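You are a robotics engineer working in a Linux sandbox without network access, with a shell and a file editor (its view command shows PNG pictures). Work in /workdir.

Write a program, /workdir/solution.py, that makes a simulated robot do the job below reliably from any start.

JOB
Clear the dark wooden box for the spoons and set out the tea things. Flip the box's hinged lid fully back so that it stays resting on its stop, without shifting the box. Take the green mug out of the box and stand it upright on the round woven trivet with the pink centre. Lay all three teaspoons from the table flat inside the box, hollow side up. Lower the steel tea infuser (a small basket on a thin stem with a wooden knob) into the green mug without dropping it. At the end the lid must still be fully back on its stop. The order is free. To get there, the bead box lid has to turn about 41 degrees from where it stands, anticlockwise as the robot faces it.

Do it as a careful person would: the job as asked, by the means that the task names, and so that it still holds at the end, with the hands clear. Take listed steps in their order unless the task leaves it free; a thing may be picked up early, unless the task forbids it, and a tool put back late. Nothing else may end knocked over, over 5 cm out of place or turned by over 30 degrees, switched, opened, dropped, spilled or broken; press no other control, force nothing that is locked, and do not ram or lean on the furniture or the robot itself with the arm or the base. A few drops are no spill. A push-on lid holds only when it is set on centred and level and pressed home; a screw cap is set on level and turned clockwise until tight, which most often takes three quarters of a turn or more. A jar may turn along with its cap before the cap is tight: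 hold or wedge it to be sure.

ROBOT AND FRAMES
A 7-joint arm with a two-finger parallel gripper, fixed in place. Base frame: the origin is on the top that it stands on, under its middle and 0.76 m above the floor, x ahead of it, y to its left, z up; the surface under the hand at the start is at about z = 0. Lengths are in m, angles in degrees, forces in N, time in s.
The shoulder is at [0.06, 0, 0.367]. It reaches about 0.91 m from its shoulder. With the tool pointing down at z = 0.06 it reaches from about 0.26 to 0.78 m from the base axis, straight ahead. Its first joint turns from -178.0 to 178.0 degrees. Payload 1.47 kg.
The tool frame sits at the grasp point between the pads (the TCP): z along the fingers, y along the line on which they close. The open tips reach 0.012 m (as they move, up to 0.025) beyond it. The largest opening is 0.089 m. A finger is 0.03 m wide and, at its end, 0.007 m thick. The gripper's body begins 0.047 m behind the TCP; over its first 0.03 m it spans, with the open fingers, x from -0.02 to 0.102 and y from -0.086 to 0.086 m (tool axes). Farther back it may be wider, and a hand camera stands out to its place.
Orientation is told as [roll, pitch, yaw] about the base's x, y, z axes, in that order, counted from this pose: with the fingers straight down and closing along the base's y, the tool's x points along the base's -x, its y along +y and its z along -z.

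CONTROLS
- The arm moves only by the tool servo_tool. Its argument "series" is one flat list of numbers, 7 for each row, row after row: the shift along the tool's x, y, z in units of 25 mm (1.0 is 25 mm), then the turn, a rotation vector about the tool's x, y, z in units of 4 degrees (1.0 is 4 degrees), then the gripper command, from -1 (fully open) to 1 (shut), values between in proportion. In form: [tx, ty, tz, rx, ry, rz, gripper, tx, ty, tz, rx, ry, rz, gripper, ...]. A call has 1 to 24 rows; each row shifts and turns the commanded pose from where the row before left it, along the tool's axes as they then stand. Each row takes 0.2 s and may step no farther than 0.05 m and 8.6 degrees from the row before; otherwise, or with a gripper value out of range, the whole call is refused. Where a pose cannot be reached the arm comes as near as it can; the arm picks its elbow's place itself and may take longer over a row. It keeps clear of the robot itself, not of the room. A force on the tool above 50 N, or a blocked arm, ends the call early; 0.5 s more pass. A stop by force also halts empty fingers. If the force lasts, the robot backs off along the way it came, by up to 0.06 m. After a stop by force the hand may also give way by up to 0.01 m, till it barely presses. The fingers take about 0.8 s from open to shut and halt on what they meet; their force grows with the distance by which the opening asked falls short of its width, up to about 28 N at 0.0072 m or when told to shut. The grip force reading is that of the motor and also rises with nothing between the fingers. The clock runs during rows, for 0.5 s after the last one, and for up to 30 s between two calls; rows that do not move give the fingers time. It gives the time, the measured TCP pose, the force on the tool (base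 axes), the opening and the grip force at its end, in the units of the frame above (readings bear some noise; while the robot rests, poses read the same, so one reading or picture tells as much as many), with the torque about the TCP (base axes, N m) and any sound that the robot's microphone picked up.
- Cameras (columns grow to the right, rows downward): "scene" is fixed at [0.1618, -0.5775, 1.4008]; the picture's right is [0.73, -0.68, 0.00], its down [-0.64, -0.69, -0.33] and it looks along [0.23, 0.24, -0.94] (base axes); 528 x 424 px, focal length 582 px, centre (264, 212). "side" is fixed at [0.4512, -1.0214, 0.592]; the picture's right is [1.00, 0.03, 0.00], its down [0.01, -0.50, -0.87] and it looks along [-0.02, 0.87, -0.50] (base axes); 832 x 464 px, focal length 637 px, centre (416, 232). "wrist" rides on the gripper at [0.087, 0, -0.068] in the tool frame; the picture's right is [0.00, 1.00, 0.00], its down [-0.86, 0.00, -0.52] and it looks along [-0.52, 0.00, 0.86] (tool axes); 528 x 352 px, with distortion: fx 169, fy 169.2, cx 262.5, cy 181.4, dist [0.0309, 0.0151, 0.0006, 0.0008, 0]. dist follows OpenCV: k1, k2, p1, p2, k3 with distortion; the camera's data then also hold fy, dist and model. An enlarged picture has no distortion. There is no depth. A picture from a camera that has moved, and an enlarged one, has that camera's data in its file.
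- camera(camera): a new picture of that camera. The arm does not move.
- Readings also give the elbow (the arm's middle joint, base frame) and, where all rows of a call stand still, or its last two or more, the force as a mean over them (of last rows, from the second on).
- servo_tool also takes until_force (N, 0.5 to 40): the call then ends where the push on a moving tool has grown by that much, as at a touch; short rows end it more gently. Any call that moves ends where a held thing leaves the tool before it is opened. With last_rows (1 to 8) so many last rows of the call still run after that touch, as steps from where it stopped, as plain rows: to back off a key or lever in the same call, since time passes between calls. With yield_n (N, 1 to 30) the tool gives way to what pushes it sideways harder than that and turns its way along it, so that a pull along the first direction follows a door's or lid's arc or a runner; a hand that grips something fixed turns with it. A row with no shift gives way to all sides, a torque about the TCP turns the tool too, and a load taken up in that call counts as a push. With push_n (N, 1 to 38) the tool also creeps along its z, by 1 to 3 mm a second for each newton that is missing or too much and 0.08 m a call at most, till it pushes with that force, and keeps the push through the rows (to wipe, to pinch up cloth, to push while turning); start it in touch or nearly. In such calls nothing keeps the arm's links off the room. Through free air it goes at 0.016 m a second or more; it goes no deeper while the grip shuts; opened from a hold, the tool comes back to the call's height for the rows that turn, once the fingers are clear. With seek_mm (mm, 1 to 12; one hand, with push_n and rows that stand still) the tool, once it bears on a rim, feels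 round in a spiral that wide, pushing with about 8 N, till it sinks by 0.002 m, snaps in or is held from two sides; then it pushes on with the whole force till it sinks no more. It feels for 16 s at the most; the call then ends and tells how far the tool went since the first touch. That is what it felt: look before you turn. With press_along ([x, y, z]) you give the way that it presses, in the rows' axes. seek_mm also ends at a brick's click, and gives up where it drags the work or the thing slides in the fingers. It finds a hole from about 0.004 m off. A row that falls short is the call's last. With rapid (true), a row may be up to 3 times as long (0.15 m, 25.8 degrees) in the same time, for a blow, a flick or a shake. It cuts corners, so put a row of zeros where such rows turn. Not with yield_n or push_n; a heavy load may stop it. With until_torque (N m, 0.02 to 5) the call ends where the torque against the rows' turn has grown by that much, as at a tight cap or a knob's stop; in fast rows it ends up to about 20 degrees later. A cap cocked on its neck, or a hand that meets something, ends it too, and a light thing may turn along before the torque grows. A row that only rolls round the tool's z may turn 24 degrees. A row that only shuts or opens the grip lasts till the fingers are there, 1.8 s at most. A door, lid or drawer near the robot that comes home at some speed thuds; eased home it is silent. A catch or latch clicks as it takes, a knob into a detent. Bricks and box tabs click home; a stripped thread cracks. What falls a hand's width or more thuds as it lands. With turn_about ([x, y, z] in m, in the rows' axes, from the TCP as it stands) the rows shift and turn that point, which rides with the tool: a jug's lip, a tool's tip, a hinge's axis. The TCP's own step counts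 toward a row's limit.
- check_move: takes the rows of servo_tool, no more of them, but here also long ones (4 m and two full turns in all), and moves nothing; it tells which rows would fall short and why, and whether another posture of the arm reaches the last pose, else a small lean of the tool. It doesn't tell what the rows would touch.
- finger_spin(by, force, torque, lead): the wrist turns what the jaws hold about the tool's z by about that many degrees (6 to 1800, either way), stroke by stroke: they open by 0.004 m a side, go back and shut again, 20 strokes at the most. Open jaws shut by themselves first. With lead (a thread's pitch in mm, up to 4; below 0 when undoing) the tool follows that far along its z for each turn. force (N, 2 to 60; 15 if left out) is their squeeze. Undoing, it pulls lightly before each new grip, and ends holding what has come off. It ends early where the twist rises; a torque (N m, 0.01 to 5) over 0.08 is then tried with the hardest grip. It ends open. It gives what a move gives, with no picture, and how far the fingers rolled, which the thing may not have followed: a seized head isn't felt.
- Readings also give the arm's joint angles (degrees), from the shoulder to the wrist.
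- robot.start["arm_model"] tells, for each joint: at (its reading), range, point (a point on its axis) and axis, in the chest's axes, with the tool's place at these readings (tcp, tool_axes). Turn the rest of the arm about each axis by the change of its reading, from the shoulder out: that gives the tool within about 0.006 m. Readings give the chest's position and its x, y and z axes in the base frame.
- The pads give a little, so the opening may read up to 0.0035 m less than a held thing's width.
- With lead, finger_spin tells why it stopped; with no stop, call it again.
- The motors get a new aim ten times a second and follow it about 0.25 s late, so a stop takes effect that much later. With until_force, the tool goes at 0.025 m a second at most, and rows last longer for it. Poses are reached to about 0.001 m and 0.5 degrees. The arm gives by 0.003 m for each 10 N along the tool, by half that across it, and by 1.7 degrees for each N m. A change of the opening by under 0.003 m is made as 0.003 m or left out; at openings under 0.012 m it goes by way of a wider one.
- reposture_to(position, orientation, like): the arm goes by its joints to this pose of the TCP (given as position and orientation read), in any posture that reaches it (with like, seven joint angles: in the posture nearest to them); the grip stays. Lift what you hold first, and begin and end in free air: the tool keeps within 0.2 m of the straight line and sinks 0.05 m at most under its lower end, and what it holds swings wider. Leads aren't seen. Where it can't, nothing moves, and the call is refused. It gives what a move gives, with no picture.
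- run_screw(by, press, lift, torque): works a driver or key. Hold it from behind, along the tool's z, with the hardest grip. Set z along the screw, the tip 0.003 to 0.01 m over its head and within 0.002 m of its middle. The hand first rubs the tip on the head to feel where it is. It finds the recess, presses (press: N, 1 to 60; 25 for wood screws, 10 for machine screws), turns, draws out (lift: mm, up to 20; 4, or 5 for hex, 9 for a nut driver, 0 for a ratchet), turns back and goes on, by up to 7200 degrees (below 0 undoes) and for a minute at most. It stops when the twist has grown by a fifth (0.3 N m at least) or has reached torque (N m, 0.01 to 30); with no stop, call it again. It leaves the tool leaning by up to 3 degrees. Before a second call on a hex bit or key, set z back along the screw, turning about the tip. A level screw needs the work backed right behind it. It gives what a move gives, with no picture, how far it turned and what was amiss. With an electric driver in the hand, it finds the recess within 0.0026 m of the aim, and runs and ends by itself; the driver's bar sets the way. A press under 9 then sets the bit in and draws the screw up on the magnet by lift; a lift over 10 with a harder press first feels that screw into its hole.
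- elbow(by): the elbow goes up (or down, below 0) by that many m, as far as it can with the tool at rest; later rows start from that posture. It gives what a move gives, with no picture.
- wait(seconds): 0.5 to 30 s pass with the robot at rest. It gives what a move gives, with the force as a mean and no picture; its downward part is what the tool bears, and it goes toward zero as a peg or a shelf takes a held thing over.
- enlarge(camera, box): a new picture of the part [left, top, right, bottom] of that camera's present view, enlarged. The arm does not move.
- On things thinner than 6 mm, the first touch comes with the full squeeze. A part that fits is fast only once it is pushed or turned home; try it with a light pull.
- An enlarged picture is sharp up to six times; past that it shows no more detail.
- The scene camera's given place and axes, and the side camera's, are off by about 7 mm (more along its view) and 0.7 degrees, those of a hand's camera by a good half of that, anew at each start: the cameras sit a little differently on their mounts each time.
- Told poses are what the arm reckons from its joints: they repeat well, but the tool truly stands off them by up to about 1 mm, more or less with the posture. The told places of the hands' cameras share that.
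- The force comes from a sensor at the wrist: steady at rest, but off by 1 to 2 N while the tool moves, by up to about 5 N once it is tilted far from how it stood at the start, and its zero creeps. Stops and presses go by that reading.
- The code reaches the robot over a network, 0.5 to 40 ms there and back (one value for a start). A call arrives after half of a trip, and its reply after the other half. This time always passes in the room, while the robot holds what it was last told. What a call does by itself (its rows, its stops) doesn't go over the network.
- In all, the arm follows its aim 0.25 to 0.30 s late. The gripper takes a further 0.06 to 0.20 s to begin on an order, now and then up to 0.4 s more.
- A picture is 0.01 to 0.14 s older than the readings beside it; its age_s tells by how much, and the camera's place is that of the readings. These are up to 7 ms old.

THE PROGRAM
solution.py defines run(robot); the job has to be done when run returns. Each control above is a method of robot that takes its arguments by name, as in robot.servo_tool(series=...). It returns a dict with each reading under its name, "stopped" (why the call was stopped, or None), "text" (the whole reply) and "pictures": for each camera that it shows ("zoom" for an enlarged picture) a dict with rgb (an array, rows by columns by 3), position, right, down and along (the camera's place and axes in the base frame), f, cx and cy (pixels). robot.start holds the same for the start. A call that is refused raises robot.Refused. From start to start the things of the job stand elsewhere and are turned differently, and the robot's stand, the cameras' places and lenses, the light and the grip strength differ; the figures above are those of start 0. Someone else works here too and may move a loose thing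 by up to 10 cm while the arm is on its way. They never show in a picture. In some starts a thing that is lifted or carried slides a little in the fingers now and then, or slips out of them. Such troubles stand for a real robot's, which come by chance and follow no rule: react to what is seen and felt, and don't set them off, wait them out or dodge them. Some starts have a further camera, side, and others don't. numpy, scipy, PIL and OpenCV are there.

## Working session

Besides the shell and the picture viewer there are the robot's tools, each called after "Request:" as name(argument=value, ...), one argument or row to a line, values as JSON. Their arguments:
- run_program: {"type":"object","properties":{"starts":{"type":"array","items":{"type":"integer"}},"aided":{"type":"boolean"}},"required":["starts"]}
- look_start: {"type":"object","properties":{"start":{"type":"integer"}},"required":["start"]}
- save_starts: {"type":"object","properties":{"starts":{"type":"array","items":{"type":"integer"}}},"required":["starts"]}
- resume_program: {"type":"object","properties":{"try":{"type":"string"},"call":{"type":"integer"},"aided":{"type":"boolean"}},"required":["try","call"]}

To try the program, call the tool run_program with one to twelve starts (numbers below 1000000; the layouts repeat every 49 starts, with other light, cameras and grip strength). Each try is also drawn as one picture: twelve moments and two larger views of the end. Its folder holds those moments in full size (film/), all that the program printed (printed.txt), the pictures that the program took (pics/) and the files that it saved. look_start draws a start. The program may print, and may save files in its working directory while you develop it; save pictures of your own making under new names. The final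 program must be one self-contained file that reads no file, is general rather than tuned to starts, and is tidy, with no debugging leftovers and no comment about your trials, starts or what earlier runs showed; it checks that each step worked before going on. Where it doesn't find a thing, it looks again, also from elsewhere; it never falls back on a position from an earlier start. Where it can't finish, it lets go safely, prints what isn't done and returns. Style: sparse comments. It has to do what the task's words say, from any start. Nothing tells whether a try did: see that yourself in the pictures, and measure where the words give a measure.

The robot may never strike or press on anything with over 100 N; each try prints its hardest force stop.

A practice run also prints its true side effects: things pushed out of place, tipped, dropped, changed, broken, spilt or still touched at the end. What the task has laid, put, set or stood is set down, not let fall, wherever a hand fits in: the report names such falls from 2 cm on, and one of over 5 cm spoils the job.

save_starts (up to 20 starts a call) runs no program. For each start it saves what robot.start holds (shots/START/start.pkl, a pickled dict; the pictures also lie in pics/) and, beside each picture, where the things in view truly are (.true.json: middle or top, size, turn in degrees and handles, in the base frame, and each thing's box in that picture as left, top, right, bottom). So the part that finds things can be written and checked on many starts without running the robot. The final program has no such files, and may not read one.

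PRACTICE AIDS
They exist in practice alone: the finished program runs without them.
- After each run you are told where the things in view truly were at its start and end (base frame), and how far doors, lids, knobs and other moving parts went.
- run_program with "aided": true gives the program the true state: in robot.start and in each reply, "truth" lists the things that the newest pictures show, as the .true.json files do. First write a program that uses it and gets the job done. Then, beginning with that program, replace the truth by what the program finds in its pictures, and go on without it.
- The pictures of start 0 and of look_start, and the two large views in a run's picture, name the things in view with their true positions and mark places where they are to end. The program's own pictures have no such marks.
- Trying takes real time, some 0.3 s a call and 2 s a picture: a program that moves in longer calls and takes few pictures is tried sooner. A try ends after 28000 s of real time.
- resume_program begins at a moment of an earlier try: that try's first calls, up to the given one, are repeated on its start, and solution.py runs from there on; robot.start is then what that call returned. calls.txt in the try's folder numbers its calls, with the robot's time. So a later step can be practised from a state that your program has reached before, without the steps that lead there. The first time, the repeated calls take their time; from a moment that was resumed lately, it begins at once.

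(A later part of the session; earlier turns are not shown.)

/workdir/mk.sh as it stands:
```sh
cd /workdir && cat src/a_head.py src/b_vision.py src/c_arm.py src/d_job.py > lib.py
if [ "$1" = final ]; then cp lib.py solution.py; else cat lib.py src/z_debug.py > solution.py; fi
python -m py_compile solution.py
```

```bash
cd /workdir && sed -n 421,900p src/d_job.py; cat src/z_debug.py
```

```text
    # ---- the spoons

    def spoon_grasps(self, spoon, solids):
        """Ways to take the spoon that keep the hand clear, the plainest first."""
        options = itertools.product((0, 180), (0, -10, 10, -20, 20), (0, 8, -8, 15, -15, 20, -20, 25, -25, 30, -30),
                                    (-0.008, -0.024, 0.004), (0.03, 0.018))

        def cost(flip, tilt, roll, along, gap):
            off = abs(wrap(spoon[2] + flip - bearing(spoon)))
            return off / 15 + 999 * (off > 160) + abs(tilt) + 1.5 * abs(roll) + 400 * abs(along + 0.008) + 5 * (gap < 0.03)
        for flip, tilt, roll, along, gap in sorted((o for o in options if cost(*o) < 70), key=lambda o: cost(*o)):
            pose = handle_grasp(spoon, 0, along, spoon[2] + flip, tilt, roll, gap, 0.001 if abs(roll) > 10 else 0.003)
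            if approach_clearance(pose, SPOON_HOVER, hand_points(gap), solids) > 0.005:
                yield Grasp(pose, gap), (flip, tilt, roll, along)

    def spoon_slot(self, flip, tilt, along):
        """Where in the box the next spoon goes, and the tool's pose there."""
        heading = self.along_box()
        ahead = np.cos(np.radians(heading - self.box[2]))
        bowl_way = np.cos(np.radians(heading + flip - self.box[2]))
        box, hand, options = self.solids(('laid', 'loose')), hand_points(SPOON_GAP), []
        for rank, (y, roll, shift) in enumerate(SPOON_SLOTS):
            for dx, dy in itertools.product((0, -shift, -2 * shift), (0, 0.003, -0.003, 0.007, -0.007)):
                spoon = at(placed(self.box, [[(shift + dx) * bowl_way, y + dy, 0]])[0, 0], heading + flip)
                pose = handle_grasp(spoon, BOX_FLOOR, along, heading, tilt, roll * ahead, SPOON_GAP, 0.003)
                if approach_clearance(pose, SPOON_HOVER, hand, box) > 0.003:
                    fingers = pose[0] + hand @ pose[1].T
                    points = np.concatenate([skin(spoon_solids(spoon)), fingers[fingers[:, 2] < BOX_FLOOR + 0.012]])
                    overlap = sum(np.maximum(-s.distance(points * [1, 1, 0] + 0.005 * UP), 0).sum()
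                                  for other in self.laid for s in spoon_solids(other))
                    options.append((rank + 100 * abs(dx) + 700 * abs(dy) + 300 * overlap, spoon, pose))
        return min(options, key=lambda o: o[0])[1:] if options else None

    def move_spoon(self, near, to_box=True):
        """Take a spoon to the box, or to open table if the hand must lean too far for the box."""
        arm = self.arm
        spoon = self.find_spoon(near)
        others = self.solids(('loose',)) + [s for other in self.loose if other is not spoon for s in spoon_solids(other)]
        options = itertools.islice(self.spoon_grasps(spoon, others), 60)
        option = next((o for o in options if arm.reaches([backed(o[0].pose, SPOON_HOVER), o[0].pose])), None)
        if option is None:
            self.loose.sort(key=lambda s: s is spoon)
            raise Setback('there is no way to take the spoon')
        grasp, (flip, tilt, roll, along) = option

        def still_there():
            score = spoon_score(arm.look(at(spoon, 0.008), 0.1), 0.0)
            now, fit = polish(score, spoon, (0.005, 0.005, 4))
            return fit > 0.4 and abs(local(spoon, at(now, 0))[1]) < 0.005
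        self.pick('spoon', grasp, SPOON_HOVER, still_there, (EMPTY_GAP, 0.012), spoon_solids(spoon))
        self.loose = [s for s in self.loose if s is not spoon]
        arm.line(backed(grasp.pose, SPOON_HOVER))
        if to_box and roll == 0 and self.spoon_slot(flip, tilt, along):
            self.lay_in_box(flip, tilt, along)
        else:
            self.park_spoon(spoon, grasp)

    def lay_in_box(self, flip, tilt, along):
        arm = self.arm
        for _ in range(3):
            before = self.box
            self.travel(backed(self.spoon_slot(flip, tilt, along)[1], SPOON_HOVER))
            if not self.see_box(arm.look(at(self.box, 0.04), 0.2)):
                raise Setback('the box was not seen')
            if apart(before, self.box) < 0.004:
                self.box = before
                break
        spoon, pose = self.spoon_slot(flip, tilt, along)
        arm.line(backed(pose, SPOON_HOVER - 0.005))
        self.set_down(pose, SPOON_GAP, 2.5)
        arm.line(backed(pose, SPOON_HOVER), 0.012)
        self.laid.append(spoon)
        self.count_spoons()

    def park_spoon(self, spoon, grasp):
        arm = self.arm
        hold = local(spoon, grasp.pose[0]), turn('z', -spoon[2]) @ grasp.pose[1]
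        yaws = wrap(spoon[2] - bearing(spoon)) + np.array([0, 30, -30, 60, -60, 90, -90])
        for spot in self.free_spots(np.concatenate(spoon_outline(0, 0))[::3], yaws, spoon, ()):
            pose = placed(spot, [hold[0]])[0, 0], turn('z', spot[2]) @ hold[1]
            if abs(station(pose)[3]) < 120 and approach_clearance(pose, SPOON_HOVER, hand_points(0.018), self.solids()) > 0.012:
                self.travel(backed(pose, SPOON_HOVER))
                self.set_down(pose, 0.018, 2.5)
                arm.line(backed(pose, SPOON_HOVER))
                self.loose.append(spot)
                return self.level_spoon(self.find_spoon(spot))
        raise Setback('there is no room to lay the spoon aside')

    def level_spoon(self, spoon):
        """A leaning hand leaves a spoon rolled, so touch both sides of its bowl's rim with the fingertips."""
        arm = self.arm
        heading = min((spoon[2], spoon[2] + 180), key=lambda h: abs(wrap(h - bearing(spoon))))
        pose = placed(spoon, [[0.047, 0, 0.005 + tip_length(0.021)]])[0, 0], aim(heading)
        arm.grip(0.021)
        self.travel(backed(pose, 0.03))
        arm.line(backed(pose, 0.014))
        arm.line(pose, 0.001, touch=1.5)
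        arm.line(backed(pose, 0.03), 0.01)

    def lay_spoon(self):
        self.move_spoon(self.loose[0] if self.loose else self.box)

    def spoon_behind_lid(self):
        for spoon in self.loose:
            costs = []
            for lid in (self.lid, LID_STOP):
                _, (_, tilt, roll, _) = next(self.spoon_grasps(spoon, self.solids(('loose', 'base'), lid)), (None, [99] * 4))
                costs.append(abs(tilt) / 2 + abs(roll))
            if costs[1] > max(costs[0], 5):
                return spoon
        return None

    # ---- the infuser

    def knob_grasps(self, solids, spare):
        knob, reach = at(self.infuser, KNOB_HEIGHT), apart(self.infuser, SHOULDER)
        least = np.clip((reach - 0.67) * 260, 0, 45)
        options = itertools.product((0, 20, -20, 40, -40, 65, -65, 90, -90), (least, least + 8, least + 20))
        for off, tilt in sorted(options, key=lambda o: abs(o[0]) / 5 + o[1]):
            R = aim(bearing(knob) + off, tilt)
            pose = knob - R[:, 2] * 0.01, R
            if (least == 0 or abs(off) <= 40) and approach_clearance(pose, KNOB_HOVER, hand_points(0.045), solids) > spare:
                yield Grasp(pose, 0.045)

    def infuser_behind_lid(self):
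        return self.infuser is not None and next(self.knob_grasps(self.solids(('infuser',), LID_STOP), 0.015), None) is None

    def take_infuser(self):
        """Lift the infuser by its knob; gives the hold as the tool's pose over the basket's foot."""
        arm = self.arm
        self.find_infuser()
        place = self.infuser
        grasp = next((g for g in self.knob_grasps(self.solids(('infuser',)), 0.008)
                      if arm.reaches([backed(g.pose, KNOB_HOVER), g.pose])), None)
        if grasp is None:
            raise Setback('there is no way to take the infuser')

        def still_there():
            now, fit = polish(infuser_score(arm.look(at(place, 0.07), 0.08), place), place, (0.005, 0.005, 0))
            return fit > 0.4 and apart(now, place) < 0.006
        self.pick('infuser', grasp, KNOB_HOVER, still_there, (0.01, 0.021), infuser_solids(place))
        hold = arm.p - at(place, 0), arm.R
        arm.line((arm.p + 0.02 * UP, arm.R))
        return hold

    def over(self, place, foot, hold, spin):
        return at(place, foot) + turn('z', spin) @ hold[0], turn('z', spin) @ hold[1]

    def park_infuser(self):
        arm = self.arm
        hold = self.take_infuser()
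        solids = self.solids(('infuser',))
        for spot in self.free_spots(arc(0.02, 0.02, 0.01, count=9), [0], self.infuser, ('infuser',)):
            pose = self.over(spot, 0, hold, bearing(spot) - bearing(self.infuser))
            if approach_clearance(pose, KNOB_HOVER, hand_points(0.045), solids) > 0.02:
                self.travel((pose[0] + 0.03 * UP, pose[1]))
                self.infuser = spot
                self.set_down(pose, 0.045, 2)
                arm.line(backed(arm.pose, KNOB_HOVER))
                return self.find_infuser()
        raise Setback('there is no room to set the infuser aside')

    def lower_infuser(self):
        arm = self.arm
        self.find_mug()
        if not self.mug_is_set():
            raise Setback('the mug is off the trivet')
        hold = self.take_infuser()
        # A leaning hand comes in sideways, since straight ahead its wrist would pass through full stretch.
        _, _, _, off, tilt, _ = station(arm.pose)
        spin = bearing(self.mug) - bearing(self.infuser) + (np.copysign(60, off - 1) - off) * (tilt > 10)
        above = self.mug_foot + MUG_HEIGHT + 0.025
        for _ in range(3):
            before = self.mug
            self.travel(self.over(before, above, hold, spin))
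            if not self.see_mug(arm.look(at(before, above - 0.03), 0.16), before, 0.11):
                raise Setback('the mug was not seen')
            if apart(before, self.mug) < 0.01:
                break
        arm.line(self.over(self.mug, above - 0.005, hold, spin))
        self.set_down(self.over(self.mug, self.mug_foot + 0.006, hold, spin), 0.045, 2, 0.03)
        self.infuser, self.infuser_foot = self.mug, self.mug_foot + 0.006
        arm.line(backed(arm.pose, KNOB_HOVER))
        self.check_mug()

    def check_mug(self):
        if not knob_in_mug(self.find_mug(), self.mug, self.mug_foot) and self.infuser_is_in():
            self.infuser_foot = 0.0
            raise Setback('the infuser does not show in the mug')

    # ---- the whole

    def steps(self):
        """What is left to do and can be done now, in order."""
        if not self.lid_is_open():
            if self.infuser_behind_lid():
                yield 'set the infuser clear of the lid', self.park_infuser
            spoon = self.spoon_behind_lid()
            if spoon is not None:
                yield 'lay a spoon clear of the lid', lambda: self.move_spoon(spoon, to_box=False)
            yield 'open the lid', self.open_lid
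            return
        if not self.mug_is_set():
            yield 'stand the mug on the trivet', self.move_mug
        if len(self.laid) < 3 and not self.in_box(self.mug):
            yield f'lay spoon {len(self.laid) + 1} in the box', self.lay_spoon
        if self.mug_is_set() and not self.infuser_is_in():
            yield 'lower the infuser into the mug', self.lower_infuser

    def not_done(self):
        goals = {'the lid is not on its stop': self.lid_is_open(), 'the mug is not on the trivet': self.mug_is_set(),
                 f'only {len(self.laid)} spoons are in the box': len(self.laid) == 3,
                 'the infuser is not in the mug': self.infuser_is_in()}
        return [text for text, done in goals.items() if not done]

    def attempt(self, name, step):
        try:
            step()
        except (Setback, self.arm.robot.Refused) as trouble:
            print(f'{name}: {trouble}')
            self.recover()

    def work(self):
        self.take_stock()
        if self.infuser is None:
            self.attempt('look for the infuser', self.find_infuser)
        tries, checked = Counter(), False
        while True:
            name, step = next(((n, s) for n, s in self.steps() if tries[n] < 5), (None, None))
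            if step is None and checked:
                return
            checked = step is None
            if checked:
                name, step = 'look into the box', self.count_spoons
            tries[name] += 1
            self.attempt(name, step)


def run(robot):
    job = Job(robot)
    job.attempt('the job', job.work)
    if job.arm.p[2] < LOOK_HEIGHT - 0.01:
        job.attempt('clear the hand', job.rise)
    print('Not done: ' + '; '.join(job.not_done()) if job.not_done() else 'All done.')


# ======== development only
import pickle as _pk, time as _t, traceback as _tb
_log = open('log.txt', 'w', buffering=1)
_state = dict(clock=0.0, truth={}, n=0, pics=[])
def _f(x):
    if isinstance(x, np.ndarray): return str(np.round(x, 4).tolist()) if x.size < 8 else f'<{x.shape}>'
    if isinstance(x, (float, np.floating)): return f'{x:.3f}'
    if isinstance(x, (list, tuple)): return '[' + ' '.join(_f(y) for y in x[:5]) + ']'
    if isinstance(x, View): return f'V{x.n}'
    return str(x)[:60]
def _L(*a): print(f"{_state['clock']:6.1f} #{_state['n']}", *a, file=_log)
class _Robot:
    def __init__(s, r): s.r = r; s.start = r.start; s.Refused = r.Refused
    def __getattr__(s, k):
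        def call(**a):
            t = _t.time(); _state['n'] += 1
            try: r = getattr(s.r, k)(**a)
            except s.Refused as e:
                _L('  .', k, 'REFUSED', e); raise
            _state['clock'] = r.get('clock', _state['clock'])
            if 'position' in r:
                _L('  .', k, len(a.get('series', [])) // 7, a.get('until_force', ''), r['position'], r['orientation'], 'F', r['force'], r['wrist_torque'], 'gap', r['finger_gap'], 'q', r['joint angles'], r['stopped'] or '', r.get('sound', ''), r.get('sounds', ''), f'{_t.time() - t:.1f}s')
                extra = set(r) - {'position', 'orientation', 'force', 'wrist_torque', 'finger_gap', 'grasp_force', 'joint angles', 'elbow', 'clock', 'stopped', 'text', 'pictures', 'truth', 'chest position', 'chest axes', 'mean force'}; extra = {e for e in extra if not e.startswith(('joints allow', 'stopped in'))}
                if extra: _L('  . EXTRA', {e: r[e] for e in extra})
            elif k == 'check_move': _L('  .', k, r['text'][:150])
            if k == 'enlarge':
                _state['last'] = dict(pic=r['pictures']['zoom'], truth=r.get('truth'), call=_state['n'])
                for q in r.get('truth') or []:
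                    if q['name'] in ('teaspoon', 'mug', 'filled tea infuser', 'round weaving', 'bead box', 'bead box lid'):
                        key = (q['name'], tuple(q.get('centre', q.get('top'))), q.get('yaw'), q.get('tilt'))
                        if key not in _state['truth']:
                            _state['truth'][key] = 1; _L('  T', *key, q.get('now', ''), q.get('foot_top_z', ''))
            return r
        return call
_series = Arm.series
_take = Arm.take
_err = open('err.txt', 'w')
def series(s, poses):
    s._t = poses[-1]; s._n = len(poses); return _series(s, poses)
def take(s, r):
    o = _take(s, r)
    if getattr(s, '_t', None) is not None:
        print(_state['n'], s._n, int(bool(o)), *np.round((s.p - s._t[0]) * 1000, 2), *np.round(Rot.from_matrix(s.R @ s._t[1].T).as_rotvec(degrees=True), 2), file=_err, flush=True)
    s._t = None
    return o
Arm.series, Arm.take = series, take
_look = Arm.look
def look(s, *a, **k):
    v = _look(s, *a, **k); v.n = len(_state['pics'])
    _state['pics'].append(dict(_state['last'], p=s.p, R=s.R, gap=s.gap, mount=s.mount)); _L('  look', v.n)
    return v
Arm.look = look
def _wrap(holder, name, show=True):
    fn = holder[name] if isinstance(holder, dict) else getattr(holder, name)
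    def w(*a, **k):
        if not isinstance(holder, dict): _L('>', name)
        r = fn(*a, **k)
        if r is not None: _L('  =', name, _f(r))
        return r
    if isinstance(holder, dict): holder[name] = w
    else: setattr(holder, name, w)
for _n in ('find_spoons', 'find_infusers', 'find_trivet', 'find_mug', 'knob_in_mug', 'likeness', 'fit_box', 'fit_lid', 'calibrate'): _wrap(globals(), _n)
for _n in ('open_lid', 'move_mug', 'move_spoon', 'park_spoon', 'level_spoon', 'lay_in_box', 'park_infuser', 'lower_infuser', 'recover', 'pick', 'set_down'): _wrap(Job, _n)
_cs = Job.count_spoons
def cs(s):
    r = _cs(s); _L('  laid', [_f(np.r_[local(s.box, at(p, 0))[:2], wrap(p[2] - s.box[2])]) for p in s.laid]); return r
Job.count_spoons = cs
_rc = Job.recover
def rc(s):
    _pk.dump(({k: v for k, v in s.__dict__.items() if k not in ('arm', 'trivet_view')}, {k: v for k, v in s.arm.__dict__.items() if k != 'robot'}), open(f"state{_state['n']}.pkl", 'wb')); _rc(s)
Job.recover = rc
_si = Setback.__init__
def si(s, *a): _L('!!', *a); _si(s, *a)
Setback.__init__ = si
_run = run
def run(robot):
    t = _t.time()
    try: _run(_Robot(robot))
    except Exception:
        _L(_tb.format_exc()); print(_tb.format_exc()[-300:])
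    _pk.dump(_state['pics'], open('pics.pkl', 'wb')); print(f"clock {_state['clock']} real {_t.time() - t:.0f} cpu {_t.process_time():.0f}")
```

```bash
cd /workdir && cat src/b_vision.py; cat fin.py hold.py lg.sh lv.sh rv.py; ls
```

```text
# ---------------------------------------------------------------- pictures

def blur(image, sigma):
    return cv2.GaussianBlur(image, (0, 0), sigma)


def sample(image, pixels):
    flat = pixels.reshape(-1, pixels.shape[-2], 2).astype(np.float32)
    rows = [cv2.remap(image, flat[i:i + 30000], None, cv2.INTER_LINEAR) for i in range(0, len(flat), 30000)]
    return np.concatenate(rows).reshape(pixels.shape[:-1] + image.shape[2:])


def plane(centre, half, step, z):
    t = np.arange(-round(half / step), round(half / step) + 1) * step
    x, y = np.meshgrid(centre[0] + t, centre[1] + t)
    return np.dstack([x, y, np.full_like(x, z)])


class View:
    """An undistorted picture, its camera, and the colour and edge maps that the finders use."""

    def __init__(self, picture, mount, in_the_way=()):
        self.rgb = np.asarray(picture['rgb'], np.float32)
        self.f, self.centre = picture['f'], np.array([picture['cx'], picture['cy']]) - 0.5
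        self.told = np.array(picture['position'], float), np.array([picture[k] for k in ('right', 'down', 'along')], float)
        self.correct(mount)
        self.free = np.ones(self.rgb.shape[:2], np.float32)
        for corners in in_the_way:
            hull = cv2.convexHull(np.clip(self.pixels(corners), -3000, 3000).astype(np.int32))
            cv2.fillConvexPoly(self.free, hull, 0)
        self.free = cv2.erode(self.free, np.ones((7, 7)), borderValue=0)

        log = np.log(blur(self.rgb, 0.7) + 12)
        r, g, b = np.moveaxis(log, 2, 0)
        self.light = log.mean(2)
        self.red = np.clip(r - g, 0.0, 0.45)
        self.green = np.clip((np.minimum(g - r, g - b - 0.08) - 0.04) / 0.12, 0, 1) * self.free
        self.pink = np.clip(np.minimum(r - g - 0.35, b - g + 0.08) / 0.15, 0, 1) * self.free
        gx, gy = (3 * d - 2 * d.mean(2, keepdims=True) for d in (cv2.Sobel(log, -1, 1, 0) / 8, cv2.Sobel(log, -1, 0, 1) / 8))
        energy = (gx * gx + gy * gy).mean(2) + 1e-8
        scale = energy + np.sqrt(energy * (blur(energy, 6) + 0.012 ** 2))
        # Edge directions as doubled angles, so that light-to-dark and dark-to-light count alike.
        self.edges = np.dstack([(gx * gx - gy * gy).mean(2), (2 * gx * gy).mean(2)]) * (self.free / scale)[..., None]

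    def correct(self, mount):
        """Shift and turn the told camera by mount, in its own axes."""
        eye, axes = self.told
        self.eye, self.axes = eye + mount[:3] @ axes, Rot.from_rotvec(mount[3:]).as_matrix() @ axes

    def pixels(self, points):
        q = (points - self.eye) @ self.axes.T
        return np.where(q[..., 2:] > 0.01, self.centre + self.f * q[..., :2] / np.maximum(q[..., 2:], 0.01), -99.0)

    def on_plane(self, pixels, z):
        rays = np.insert((pixels - self.centre) / self.f, 2, 1.0, axis=-1) @ self.axes
        return self.eye + rays * (z - self.eye[2]) / rays[..., 2:]

    def read(self, image, points):
        return sample(image, self.pixels(points))

    def sees(self, points, solids=()):
        """Which points lie in the picture, not too slantwise and not behind anything."""
        ray = self.eye - points
        seen = (self.read(self.free, points) > 0.99) & (ray[..., 2] > 0.55 * np.linalg.norm(ray, axis=-1))
        for solid in solids:
            seen &= ~solid.hides(points, self.eye)
        return seen

    def edge_fit(self, poses, model, edges=None):
        """How well an edge runs along each of the model's pieces (M, 2, 3) at each pose: (N, M), -1 to 1."""
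        a, b = self.pixels(placed(poses, model[:, 0])), self.pixels(placed(poses, model[:, 1]))
        e = sample(self.edges if edges is None else edges, (a + b) / 2)
        dx, dy = np.moveaxis(b - a, -1, 0)
        return (e[..., 0] * (dy * dy - dx * dx) - 2 * e[..., 1] * dx * dy) / (dx * dx + dy * dy + 1e-9)


def search(score, start, span, count):
    """The best pose on a grid about start, and its score."""
    axes = [a + np.linspace(-s, s, n if s else 1) for a, s, n in zip(start, span, count)]
    poses = np.stack(np.meshgrid(*axes), -1).reshape(-1, len(axes))
    scores = score(poses)
    return poses[np.argmax(scores)], float(scores.max())


def polish(score, pose, span, rounds=3):
    for k in range(rounds):
        pose, best = search(score, pose, np.array(span) / 2.2 ** k, [5] * len(span))
    return pose, best


def peaks(heat, grid, floor, most, size=11):
    tops = np.argwhere((heat == maximum_filter(heat, size)) & (heat > floor))
    return [grid[i, j] for i, j in sorted(tops, key=lambda t: -heat[tuple(t)])[:most]]


def mosaic(views, name, grid):
    """One of the views' maps, laid on a grid of points and averaged over the views that see them."""
    seen = [v.sees(grid) for v in views]
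    total = sum(v.read(getattr(v, name), grid) * s for v, s in zip(views, seen))
    return (total / np.maximum(sum(seen), 1)).astype(np.float32)


def distinct(found, gap):
    kept = []
    for pose, score in sorted(found, key=lambda f: -f[1]):
        if all(apart(pose, other) > gap for other, _ in kept):
            kept.append((pose, score))
    return kept


def table_grain(view, grid):
    """The fine pattern of the table as this view shows it, and where it shows wood at all."""
    rgb = view.read(view.rgb, grid)
    r, g, b = np.moveaxis(blur(rgb, 2), 2, 0)
    light = np.log(rgb.mean(2) + 10)
    grain = blur(light, 0.8) - blur(light, 5)
    return grain / np.sqrt(blur(grain * grain, 6) + 0.02 ** 2), view.sees(grid) & (r > 1.1 * g) & (g > 0.98 * b) & (r < 2.2 * g)


def calibrate(views, grid):
    """The correction of the hand camera's mount that makes the views agree about the table's grain."""
    step = grid[0, 1, 0] - grid[0, 0, 0]
    flat = []
    for view in views:
        grain, wood = table_grain(view, grid)
        flat.append((view, np.clip(128 + 50 * grain, 0, 255).astype(np.uint8), cv2.erode(wood.astype(np.uint8), np.ones((15, 15)))))
    matches = []
    for (u, image_u, wood_u), (v, image_v, wood_v) in itertools.combinations(flat, 2):
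        p = cv2.goodFeaturesToTrack(image_u, 80, 0.05, 12, mask=wood_u & wood_v, blockSize=9)
        if p is None:
            continue
        q, found, miss = cv2.calcOpticalFlowPyrLK(image_u, image_v, p, None, winSize=(21, 21), maxLevel=2)
        keep = ((found > 0) & (miss < 18) & (np.linalg.norm(q - p, axis=2) * step < 0.025)).ravel()
        if keep.sum() >= 4:
            p, q = (grid[0, 0] + np.insert(c[keep, 0] * step, 2, 0.0, axis=1) for c in (p, q))
            matches.append((u, u.pixels(p), v, v.pixels(q)))

    def misfit(mount):
        for view in views:
            view.correct(mount)
        gaps = [(u.on_plane(p, 0) - v.on_plane(q, 0))[:, :2].ravel() for u, p, v, q in matches]
        return np.concatenate(gaps + [mount * np.repeat([0.1, 0.05], 3)])

    mount = np.zeros(6)
    for scale in (0.003, 0.001, 0.0005):
        mount = least_squares(misfit, mount, loss='cauchy', f_scale=scale, x_scale=0.003).x
    misfit(mount)
    return mount


def bare_table(views, grid):
    """Where the views show the same wood grain at the table's height, so that nothing lies there."""
    flat = [(*table_grain(view, grid), view.sees(grid)) for view in views]
    alike, pairs = np.zeros((2, *grid.shape[:2]))
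    for (a, wood_a, seen_a), (b, wood_b, seen_b) in itertools.combinations(flat, 2):
        if (seen_a & seen_b).any():
            alike += (wood_a & wood_b) * blur(a * b, 4) / np.sqrt(blur(a * a, 4) * blur(b * b, 4) + 1e-6)
            pairs += seen_a & seen_b
    return cv2.medianBlur((alike > 0.4 * pairs + 0.01).astype(np.uint8), 7)


# ---------------------------------------------------------------- finding things

def visible(view, pose, model, solids):
    return model[view.sees(placed(pose, model.mean(1))[0], solids)]


def model_score(views, pose, model, solids, soften=0):
    """A function that scores poses near pose by those edges of the model that can be seen."""
    parts = [(v, visible(v, pose, model, solids), blur(v.edges, soften) if soften else v.edges) for v in views]
    parts = [part for part in parts if len(part[1])]
    count = max(sum(len(m) for _, m, _ in parts), len(model) / 4)
    return lambda poses: sum((v.edge_fit(poses, m, e).sum(1) for v, m, e in parts), np.zeros(len(poses))) / count


def box_edges():
    x, y = BOX_HALF - BOX_WALL
    inner = [[x, y, BOX_RIM], [x, -y, BOX_RIM], [-x, -y, BOX_RIM], [-x, y, BOX_RIM]]
    outer = block([*-BOX_HALF, 0], [*BOX_HALF, BOX_RIM]).edges()
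    return np.concatenate([outer] + [straight(inner[i - 1], inner[i]) for i in range(4)])


def box_score(views, pose, lid, others=(), soften=0):
    solids = [s.moved(pose) for s in wall_solids() + [lid_solid(lid), block([*-BOX_HALF, 0], [*BOX_HALF, BOX_FLOOR])]]
    return model_score(views, pose, np.concatenate([box_edges(), lid_solid(lid).edges()]), solids + list(others), soften)


def fit_lid(views, pose, angles):
    def score(angle):
        solids = [s.moved(pose) for s in wall_solids() + [lid_solid(angle)]]
        return model_score(views, pose, lid_solid(angle).edges(), solids)(pose[None])[0]
    return max(angles, key=score)


def fit_box(views, pose, lid, others=(), span=(0.008, 0.008, 3)):
    count = [int(s / unit) + 3 for s, unit in zip(span, (0.002, 0.002, 1))]
    pose, _ = search(box_score(views, pose, lid, others, 2), pose, span, count)
    return polish(box_score(views, pose, lid, others), pose, (0.003, 0.003, 1.5))


def find_box(views, near, lid, span=(0.06, 0.03), yaws=range(0, 360, 4)):
    """The box whose middle is within span, in its own axes, of near."""
    views = sorted(views, key=lambda v: apart(v.eye, near) + (not v.sees(at(near, 0.05)[None])[0]))[:4]
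    shifts = np.mgrid[-span[0]:span[0]:0.007, -span[1]:span[1]:0.007, 0:1].reshape(3, -1).T
    found = []
    for yaw in yaws:
        start = np.array([near[0], near[1], yaw])
        poses = start + shifts @ turn('z', yaw).T
        scores = box_score(views, start, lid, soften=3)(poses)
        found.append((poses[scores.argmax()], scores.max()))
    return max((fit_box(views, pose, lid) for pose, _ in sorted(found, key=lambda f: -f[1])[:5]), key=lambda f: f[1])


def green_spots(views, grid):
    return peaks(blur(mosaic(views, 'green', grid), 0.02 / (grid[0, 1, 0] - grid[0, 0, 0])), grid, 0.04, 4, 21)


def find_mug(views, near, span, foot, solids):
    """The upright green mug's place and the way its handle points, or None."""
    rim = np.concatenate([pieces(arc(r, r, foot + MUG_HEIGHT, count=33)) for r in (MUG_RADIUS, MUG_RADIUS - 0.004)])
    loop = np.array([[0.055, 0, 0.083], [0.066, 0, 0.078], [0.072, 0, 0.066], [0.072, 0, 0.054]]) + foot * UP
    wall = np.concatenate([arc(MUG_RADIUS, MUG_RADIUS, foot + z, count=37) for z in (0.05, 0.07)])

    def green(poses, model, body):
        points = placed(poses, model)
        seen = [v.sees(points, solids) & (body.distance(v.on_plane(v.pixels(points), foot + 0.09)) > 0.003) for v in views]
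        return sum((v.read(v.green, points) * s).sum(1) for v, s in zip(views, seen)) / (sum(s.sum(1) for s in seen) + 1)

    grid = plane(near, span, 0.003, 0)
    heat = model_score(views, at(near, 0), rim, solids, 1.5)(grid.reshape(-1, 3)).reshape(grid.shape[:2])
    for spot in peaks(heat, grid, 0.05, 5):
        pose, score = polish(model_score(views, spot, rim, solids), spot, (0.003, 0.003, 0))
        body = mug_solids(pose, foot)[0]
        poses = pose + np.outer(np.arange(0, 360, 4), UP)
        handle = uniform_filter1d(green(poses, loop, body), 5, mode='wrap')
        mouth = placed(pose, arc(0.025, 0.025, foot + MUG_HEIGHT))
        pale = sum(np.sum(v.sees(mouth, solids) * np.sign(0.22 - v.read(v.red, mouth))) for v in views) > 0
        if score > 0.27 and pale and max(handle.max(), green(pose, wall, body)[0]) > 0.25:
            return poses[handle.argmax()], handle.max() > 0.2
    return None


def find_trivet(views, grid):
    """Places with a pink ring about a pale nub and a broad pale weave round it, the best first."""
    step = grid[0, 1, 0] - grid[0, 0, 0]
    found = []
    for spot in peaks(blur(mosaic(views, 'pink', grid), 0.012 / step), grid, 0.08, 6):
        near = [v for v in views if v.sees(placed(at(spot, 0), arc(0.03, 0.03, TRIVET_TOP))[0]).all()]

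        def score(poses):
            def ring(name, r):
                points = placed(poses, arc(r, r, TRIVET_TOP + 0.004))
                return np.mean([v.read(getattr(v, name), points) for v in near], 0)
            pink = (ring('pink', 0.013) + ring('pink', 0.019)) / 2
            weave = ring('red', 0.06).mean(1) + ring('pink', 0.045).mean(1)
            return pink.mean(1) - pink.std(1) - ring('pink', 0.003).mean(1) - np.maximum(weave - 0.2, 0)
        if near:
            found.append(polish(score, at(spot, 0), (0.01, 0.01, 0)))
    return distinct(found, 0.05)


def trivet_middle(view, nub):
    """The middle of the pale weave's outline, where the trivet does not rock under a load."""
    grid = plane(nub, 0.13, 0.001, TRIVET_TOP)
    pale = blur(view.read(view.light, grid) - 3 * view.read(view.red, grid), 1)
    pale = cv2.morphologyEx(pale, cv2.MORPH_CLOSE, np.ones((9, 9)))

    def score(poses):
        def ring(r):
            return sample(pale, (placed(poses, arc(r, r, 0, count=60)) - grid[0, 0])[..., :2] / 0.001)
        return np.clip(ring(0.08) + ring(0.085) - ring(0.095) - ring(0.1), 0, 1).mean(1)
    return search(score, nub, (0.014, 0.014, 0), (15, 15, 1))[0]


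def grey_spots(view, grid, most=12):
    """Small patches that are less red than the wood about them."""
    red, seen = view.read(view.red, grid), view.sees(grid).astype(np.float32)
    around, within = (blur(red * seen, s) / (blur(seen, s) + 1e-6) for s in (12, 4))
    return peaks((around - within) * (blur(seen, 4) > 0.8), grid, 0.015, most)


def spoon_outline(grow, z):
    """Four quarters of the bowl and two sides of the arched handle, grown outward."""
    bowl = [arc(0.023 + grow, 0.0145 + grow, z + 0.008, side * a, side * (a + 75), 5, 0.047) for side in (1, -1) for a in (0, 75)]
    x = np.linspace(-0.066, 0.018, 11)
    width = np.maximum(np.interp(x, [-0.066, 0.018], [0.0047, 0.0022]) + grow, 0)
    height = z + np.interp(x, [-0.066, -0.01, 0.018], [0.003, 0.012, 0.013])
    return bowl + [np.stack([x, side * width, height], -1) for side in (1, -1)]


def spoon_score(view, z, soften=0):
    edges = blur(view.edges, soften) if soften else view.edges
    outline, inside, outside = (spoon_outline(grow, z) for grow in (0.0, -0.005, 0.005))
    ends = np.array([[x, y, z + 0.004] for x in (-0.066, -0.076) for y in (-0.002, 0.002)])
    steel = view.red - (0.12 * view.light if z else 0)
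    hollow = np.concatenate([arc(0.016 * k, 0.01 * k, z + 0.005, count=9, x=0.047) for k in (0.4, 0.7, 1)])

    def score(poses):
        parts = []
        for line, a, b in zip(outline, inside, outside):
            greyer = view.read(steel, placed(poses, b)) - view.read(steel, placed(poses, a))
            parts.append(view.edge_fit(poses, pieces(line), edges).mean(1) + np.clip(greyer / 0.15, -1, 1).mean(1) / 2)
        glitter = np.minimum(view.read(view.light, placed(poses, hollow)).std(1) / 0.18, 1)
        end = np.clip(view.read(steel, placed(poses, ends)) @ [-1, -1, 1, 1] / 0.3, -1, 1)
        return (0.55 * np.average(parts, 0, [1, 1, 1, 1, 2, 2]) + 0.35 * np.min(parts, 0) + 0.1 * end) * glitter
    return score


def separate(found):
    """The best of these spoons that do not lie in one another's place."""
    kept = []
    for pose, score in sorted(found, key=lambda f: -f[1]):
        axis = placed(pose, [[x, 0, 0] for x in np.linspace(-0.07, 0.07, 15)])[0]
        if all(np.mean([np.all(np.abs(local(other, p)[:2]) < (0.07, 0.011)) for p in axis]) < 0.3 for other, _ in kept):
            kept.append((pose, score))
    return kept


def find_spoons(view, near, span, z=0.0):
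    """Spoons that lie wholly in this view at height z, as poses with the bowl along +x."""
    def from_bowl(poses):
        return np.column_stack([placed(poses, [[-0.047, 0, 0]])[:, 0, :2], poses[:, 2]])
    rough, fine = spoon_score(view, z, 1.5), spoon_score(view, z)
    found = []
    for spot in grey_spots(view, plane(near, span + 0.07, 0.002, z + 0.008)):
        pose, _ = search(lambda p: rough(from_bowl(p)), at(spot, 0), (0.006, 0.006, 178), (5, 5, 90))
        pose, score = polish(fine, from_bowl(pose[None])[0], (0.003, 0.003, 3))
        if view.sees(placed(pose, np.concatenate(spoon_outline(0, z)))[0]).mean() > 0.85:
            found.append((pose, score))
    return separate(found)


def infuser_score(view, place, foot=0.0, soften=0):
    """Scores an upright infuser by its lid's rim and even grey, its stem and its knob."""
    edges = blur(view.edges, soften) if soften else view.edges
    ray = at(place, 0) - view.eye * [1, 1, 0]
    side = np.cross(UP, ray) / np.linalg.norm(ray)
    rim = pieces(arc(BASKET_RADIUS, BASKET_RADIUS, foot + BASKET_TOP))
    stem = [straight(s * side + (foot + 0.05) * UP, s * side + (foot + 0.12) * UP) for s in (0.0016, -0.0016)]
    knob = pieces(arc(KNOB_RADIUS, KNOB_RADIUS, foot + KNOB_HEIGHT, count=13))
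    disc, around = (arc(r, r, foot + BASKET_TOP) for r in (0.015, 0.026))

    def score(poses):
        round_fit = view.edge_fit(poses, rim, edges).reshape(len(poses), 4, -1).mean(2)
        top_fit = view.edge_fit(poses, np.concatenate(stem + [knob]), edges).mean(1)
        red_in, red_out = (np.median(view.read(view.red, placed(poses, ring)), 1) for ring in (disc, around))
        return (round_fit.mean(1) + round_fit.min(1)) / 2 + top_fit / 2 + np.clip(red_out - 2 * red_in, -0.15, 0.15) * 2
    return score


def find_infusers(view, near, span):
    found = []
    for spot in grey_spots(view, plane(near, span + 0.03, 0.002, BASKET_TOP)):
        pose, _ = search(infuser_score(view, spot, soften=1.5), at(spot, 0), (0.015, 0.015, 0), (11, 11, 1))
        found.append(polish(infuser_score(view, pose), pose, (0.003, 0.003, 0)))
    return distinct(found, 0.02)


def knob_in_mug(view, mug, foot):
    """Whether the wooden knob shows against the mug's pale inside."""
    grid = plane(mug, 0.04, 0.001, foot + MUG_HEIGHT)
    inside = np.linalg.norm(grid[..., :2] - mug[:2], axis=-1) < MUG_RADIUS - 0.006
    red = view.read(view.red, grid)[inside]
    return np.sum(red > np.median(red) + 0.13) > 50


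def likeness(before, now, place, radius):
    """How well two views agree about a disc round the place, from -1 to 1."""
    grid = plane(place, radius, 0.001, place[2])
    seen = before.sees(grid) & now.sees(grid) & (np.linalg.norm(grid - place, axis=-1) < radius)
    a, b = (blur(v.read(v.light, grid), 3)[seen] for v in (before, now))
    return np.corrcoef(a, b)[0, 1] if seen.sum() > 1000 else 0.0
from rv import *
import os
for d in sorted(glob.glob(f'runs/{sys.argv[1]}*')):
    P=pickle.load(open(d+'/pics.pkl','rb'))
    T={}
    for e in P:
        names={q['name'] for q in e['truth'] or []}
        for n in names: T[n]=[q for q in e['truth'] if q['name']==n]
    b=[q for q in T.get('bead box',[]) ][0]; box=np.array([*b.get('centre',b.get('top'))[:2],b['yaw']])
    sp=sorted([(*np.round(local(box,q['centre'])*1000).astype(int).tolist(),round(wrap(q['yaw']-box[2])),q['tilt']) for q in T['teaspoon']],key=lambda t:t[1])
    tr=T['round weaving'][0]; m=T['mug'][0]; i=T['filled tea infuser'][0]
    c=np.array(m['centre'])-turn('z',m['yaw'])[:,0]*0.0185
    print(d[5:],sp,'mug',np.round(local([*tr['centre'][:2],tr['yaw']],c)[:2]*1000).tolist(),m['tilt'],'inf',round(apart(c,i['centre'])*1000),i['centre'][2],i['tilt'])
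from rv import *
for d in sorted(glob.glob(f'runs/{sys.argv[1]}*')):
    P=pickle.load(open(d+'/pics.pkl','rb')); out=[]
    for k,e in enumerate(P):
        for q in e['truth'] or []:
            if 'centre' not in q: continue
            c=np.array(q['centre']); v=(c-e['p'])
            R=e['R']; hd=np.degrees(np.arctan2(-R[1,0],-R[0,0]))
            h=turn('z',-hd)@v*1000
            if q['name']=='teaspoon' and c[2]>0.04: out.append(f"s{k}({h[0]:.0f},{h[1]:.0f},{h[2]:.0f};{(q['yaw']-hd+90)%180-90:.0f},{q['tilt']})")
            if q['name']=='mug' and c[2]>0.085:
                b=turn('z',-hd)@(v-turn('z',q['yaw'])[:,0]*0.0185)*1000; out.append(f"m{k}({b[0]:.0f},{b[1]:.0f},{b[2]:.0f};{q['tilt']})")
            if q['name']=='filled tea infuser' and c[2]>0.12: out.append(f"i{k}({h[0]:.0f},{h[1]:.0f},{h[2]:.0f};{q['tilt']})")
    print(d[5:],*out)
# usage: lg.sh run  (high-level log)
grep -v '  \. \|  look \|  T \|= fit_' runs/$1/log.txt | cut -c1-${2:-170}
# usage: lv.sh run from to  (calls)
awk -v a=$2 -v b=$3 '{n=substr($2,2)+0; if(n>=a&&n<=b)print}' runs/$1/log.txt | grep -v EXTRA | sed 's/servo_tool/s/; s/, /,/g; s/the force on the tool changed.*/force/' | cut -c1-${4:-190}
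import sys,glob,pickle
from lib import *
from mont import mont
def pics(run): return pickle.load(open(f'/workdir/runs/{run}/pics.pkl','rb'))
def view(e): return View(e['pic'],e['mount'],[e['p']+s.corners()@e['R'].T for s in finger_solids(e['gap'])])
if __name__=='__main__':
    ims=[]
    for a in sys.argv[2:]:
        run,ks=a.split(':');P=pics(run)
        for k in ks.split(','):
            i=P[int(k)]['pic']['rgb'].copy(); cv2.putText(i,f'{run}:{k}',(5,16),0,.5,(255,255,0),1); ims.append(i)
    mont(ims,int(sys.argv[1]),'/workdir/v/m.png')
def draw(v,models,k=2,gam=1):
    i=cv2.resize((255*(v.rgb/255)**gam).astype(np.uint8),None,fx=k,fy=k,interpolation=cv2.INTER_CUBIC)
    for P,c in models:
        for a,b in (v.pixels(P)+.5)*k-.5: cv2.line(i,tuple(np.round(a*16).astype(int)),tuple(np.round((a+(b-a)*.6)*16).astype(int)),c,1,cv2.LINE_AA,4)
    return i
def put(pose,m): return placed(np.array(pose,float),m.reshape(-1,3))[0].reshape(-1,2,3)
def spm(z): return np.concatenate([pieces(l) for l in spoon_outline(0,z)])
__pycache__
base.py
dv.py
exp1.py
fake.py
fin.py
hold.py
lay.py
lg.sh
lib.py
lv.sh
meas.py
mk.sh
mm.py
mont.py
mounts.pkl
ov.py
pics
pk.py
runs
rv.py
shots
solution.py
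src
start0
t1.py
t10.py
t11.py
t12.py
t13.py
t14.py
t15.py
t16.py
t2.py
t3.pkl
t3.py
t4.py
t5.py
t6.py
t7.py
t8.py
t9.py
tab.py
v
vis.py
vis2.py
```

```bash
cd /workdir && sh mk.sh && python fin.py 010; python fin.py 013; cat fake.py; ls runs
```

```text
010_start10 [(16, -29, 13, 0, 13), (-11, -3, 13, 0, 0), (-16, 25, 13, 179, 18)] mug [-7.0, 2.0] 5 inf 9 0.099 5
010_start11 [(-15, -30, 13, -180, 5), (18, -4, 13, 179, 0), (-17, 22, 13, 179, 13)] mug [-1.0, 5.0] 1 inf 2 0.099 1
010_start12 [(17, -30, 13, 0, 0), (-16, -5, 13, 0, 5), (-15, 21, 13, 179, 13)] mug [-0.0, 10.0] 1 inf 1 0.099 1
010_start2 [(-17, -30, 13, -180, 5), (15, -3, 13, 179, 0), (17, 24, 13, -1, 13)] mug [-2.0, 6.0] 1 inf 1 0.099 1
010_start21 [(-17, -30, 13, -180, 5), (17, -5, 13, -178, 18), (18, 20, 13, 1, 5)] mug [1.0, 8.0] 1 inf 1 0.099 1
010_start3 [(18, -27, 13, -1, 13), (19, -26, 17, 0, 14), (17, 23, 13, 0, 0)] mug [-1.0, 8.0] 1 inf 2 0.099 1
010_start4 [(-15, -29, 13, -180, 18), (-15, -4, 13, -1, 0), (18, 22, 13, 0, 5)] mug [-0.0, 6.0] 1 inf 4 0.099 1
010_start40 [(-16, -32, 13, -180, 0), (-16, -5, 13, 0, 0), (19, 22, 13, -1, 0)] mug [1.0, 8.0] 1 inf 5 0.099 1
010_start5 [(-15, -31, 13, 179, 0), (-16, -4, 13, 0, 0), (17, 21, 13, 3, 18)] mug [-5.0, 7.0] 1 inf 2 0.099 1
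010_start6 [(-15, -30, 13, 177, 5), (-14, -29, 17, 178, 10), (-16, 21, 13, 179, 13)] mug [-1.0, 2.0] 1 inf 3 0.099 1
010_start7 [(-17, -30, 13, 179, 5), (16, -4, 13, -180, 0), (17, 22, 13, -1, 5)] mug [-3.0, 5.0] 1 inf 1 0.099 1
010_start9 [(-16, -30, 13, -180, 5), (16, -4, 13, 179, 0), (-17, 20, 13, 179, 13)] mug [-0.0, 7.0] 1 inf 2 0.099 1
013_start13 [(-22, -33, 13, 179, 5), (19, -9, 13, 179, 0), (-20, 17, 13, 179, 0)] mug [-2.0, 9.0] 1 inf 2 0.099 1
013_start14 [(-21, -37, 13, -180, 13), (-30, -11, 13, 0, 0), (-20, 16, 13, 179, 0)] mug [-2.0, 7.0] 4 inf 7 0.099 4
013_start15 [(22, -34, 13, 0, 18), (24, -8, 13, -180, 0), (-20, 17, 13, -180, 5)] mug [-1.0, 8.0] 1 inf 2 0.099 1
013_start16 [(-19, -33, 13, 179, 5), (-20, -8, 13, -1, 0), (21, 18, 13, 0, 5)] mug [1.0, 9.0] 1 inf 1 0.099 1
013_start17 [(-19, -32, 13, 179, 5), (21, -8, 13, 179, 0), (20, 18, 13, -1, 13)] mug [-1.0, 10.0] 1 inf 1 0.099 1
013_start18 [(-434, -153, 7, 83, 0), (-21, -31, 13, -180, 5), (-202, 77, 7, -30, 0)] mug [1.0, 8.0] 1 inf 262 0.07 0
013_start19 [(-19, -34, 13, -180, 5), (22, -8, 13, -180, 5), (18, 16, 13, -1, 5)] mug [2.0, 8.0] 1 inf 2 0.099 1
013_start20 [(-18, -32, 13, 179, 5), (-21, -8, 13, -1, 0), (-18, 16, 13, -180, 0)] mug [0.0, 9.0] 1 inf 2 0.1 1
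013_start33 [(-18, -32, 13, -178, 18), (-18, 18, 13, -180, 0), (-109, 101, 7, 6, 18)] mug [-1.0, 9.0] 1 inf 349 0.07 0
013_start41 [(-473, -68, 7, -133, 0), (21, -31, 13, 0, 0), (-137, 115, 7, -3, 0)] mug [1.0, 7.0] 1 inf 312 0.07 0
013_start48 [(-21, -34, 13, -179, 0), (-19, -6, 13, 0, 0), (-20, 19, 13, -180, 18)] mug [-2.0, 9.0] 1 inf 4 0.099 1
013_start8 [(-19, -33, 13, -180, 5), (-18, -8, 13, 0, 0), (21, 16, 13, 0, 5)] mug [-3.0, 10.0] 3 inf 7 0.096 3
from rv import *
import lib
class Fake:
    """Ideal arm; gives recorded pictures in order."""
    class Refused(Exception): pass
    def __init__(s,run):
        s.P=pics(run); s.k=0
        n=int(run.split('start')[1])
        s.start=pickle.load(open(glob.glob(f'/workdir/shots/{n%49}/start.pkl')[0],'rb'))
        s.p=np.array(s.start['position']); s.R=turn('xyz',s.start['orientation'])@Arm.FLIP; s.gap=FULL_GAP; s.width=0.0156
    def rep(s): return {'position':s.p,'orientation':Rot.from_matrix(s.R@Arm.FLIP).as_euler('xyz',degrees=True),'finger_gap':s.gap,'joint angles':[0]*7,'stopped':None,'force':[0,0,0]}
    def reposture_to(s,position,orientation,like): s.p=np.array(position); s.R=turn('xyz',orientation)@Arm.FLIP; return s.rep()
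    def servo_tool(s,series,**k):
        for r in np.reshape(series,(-1,7)):
            s.p=s.p+s.R@r[:3]*.025; s.R=s.R@Rot.from_rotvec(r[3:6]*4,degrees=True).as_matrix(); s.gap=max((1-r[6])/2*FULL_GAP,s.width)
        return s.rep()
    def check_move(s,series): return {'text':'every row is in reach'}
    def enlarge(s,**k):
        s.k+=1; return {'pictures':{'zoom':s.P[s.k-1]['pic']}}
004_start3
005_start3
006_start35
007_start0
007_start1
007_start17
007_start21
007_start24
007_start35
007_start40
007_start43
007_start47
007_start48
007_start5
007_start8
008_start0
009_start1
009_start21
009_start24
009_start35
009_start40
009_start47
010_start10
010_start11
010_start12
010_start2
010_start21
010_start3
010_start4
010_start40
010_start5
010_start6
010_start7
010_start9
011_start2
012_start2
013_start13
013_start14
013_start15
013_start16
013_start17
013_start18
013_start19
013_start20
013_start33
013_start41
013_start48
013_start8
```

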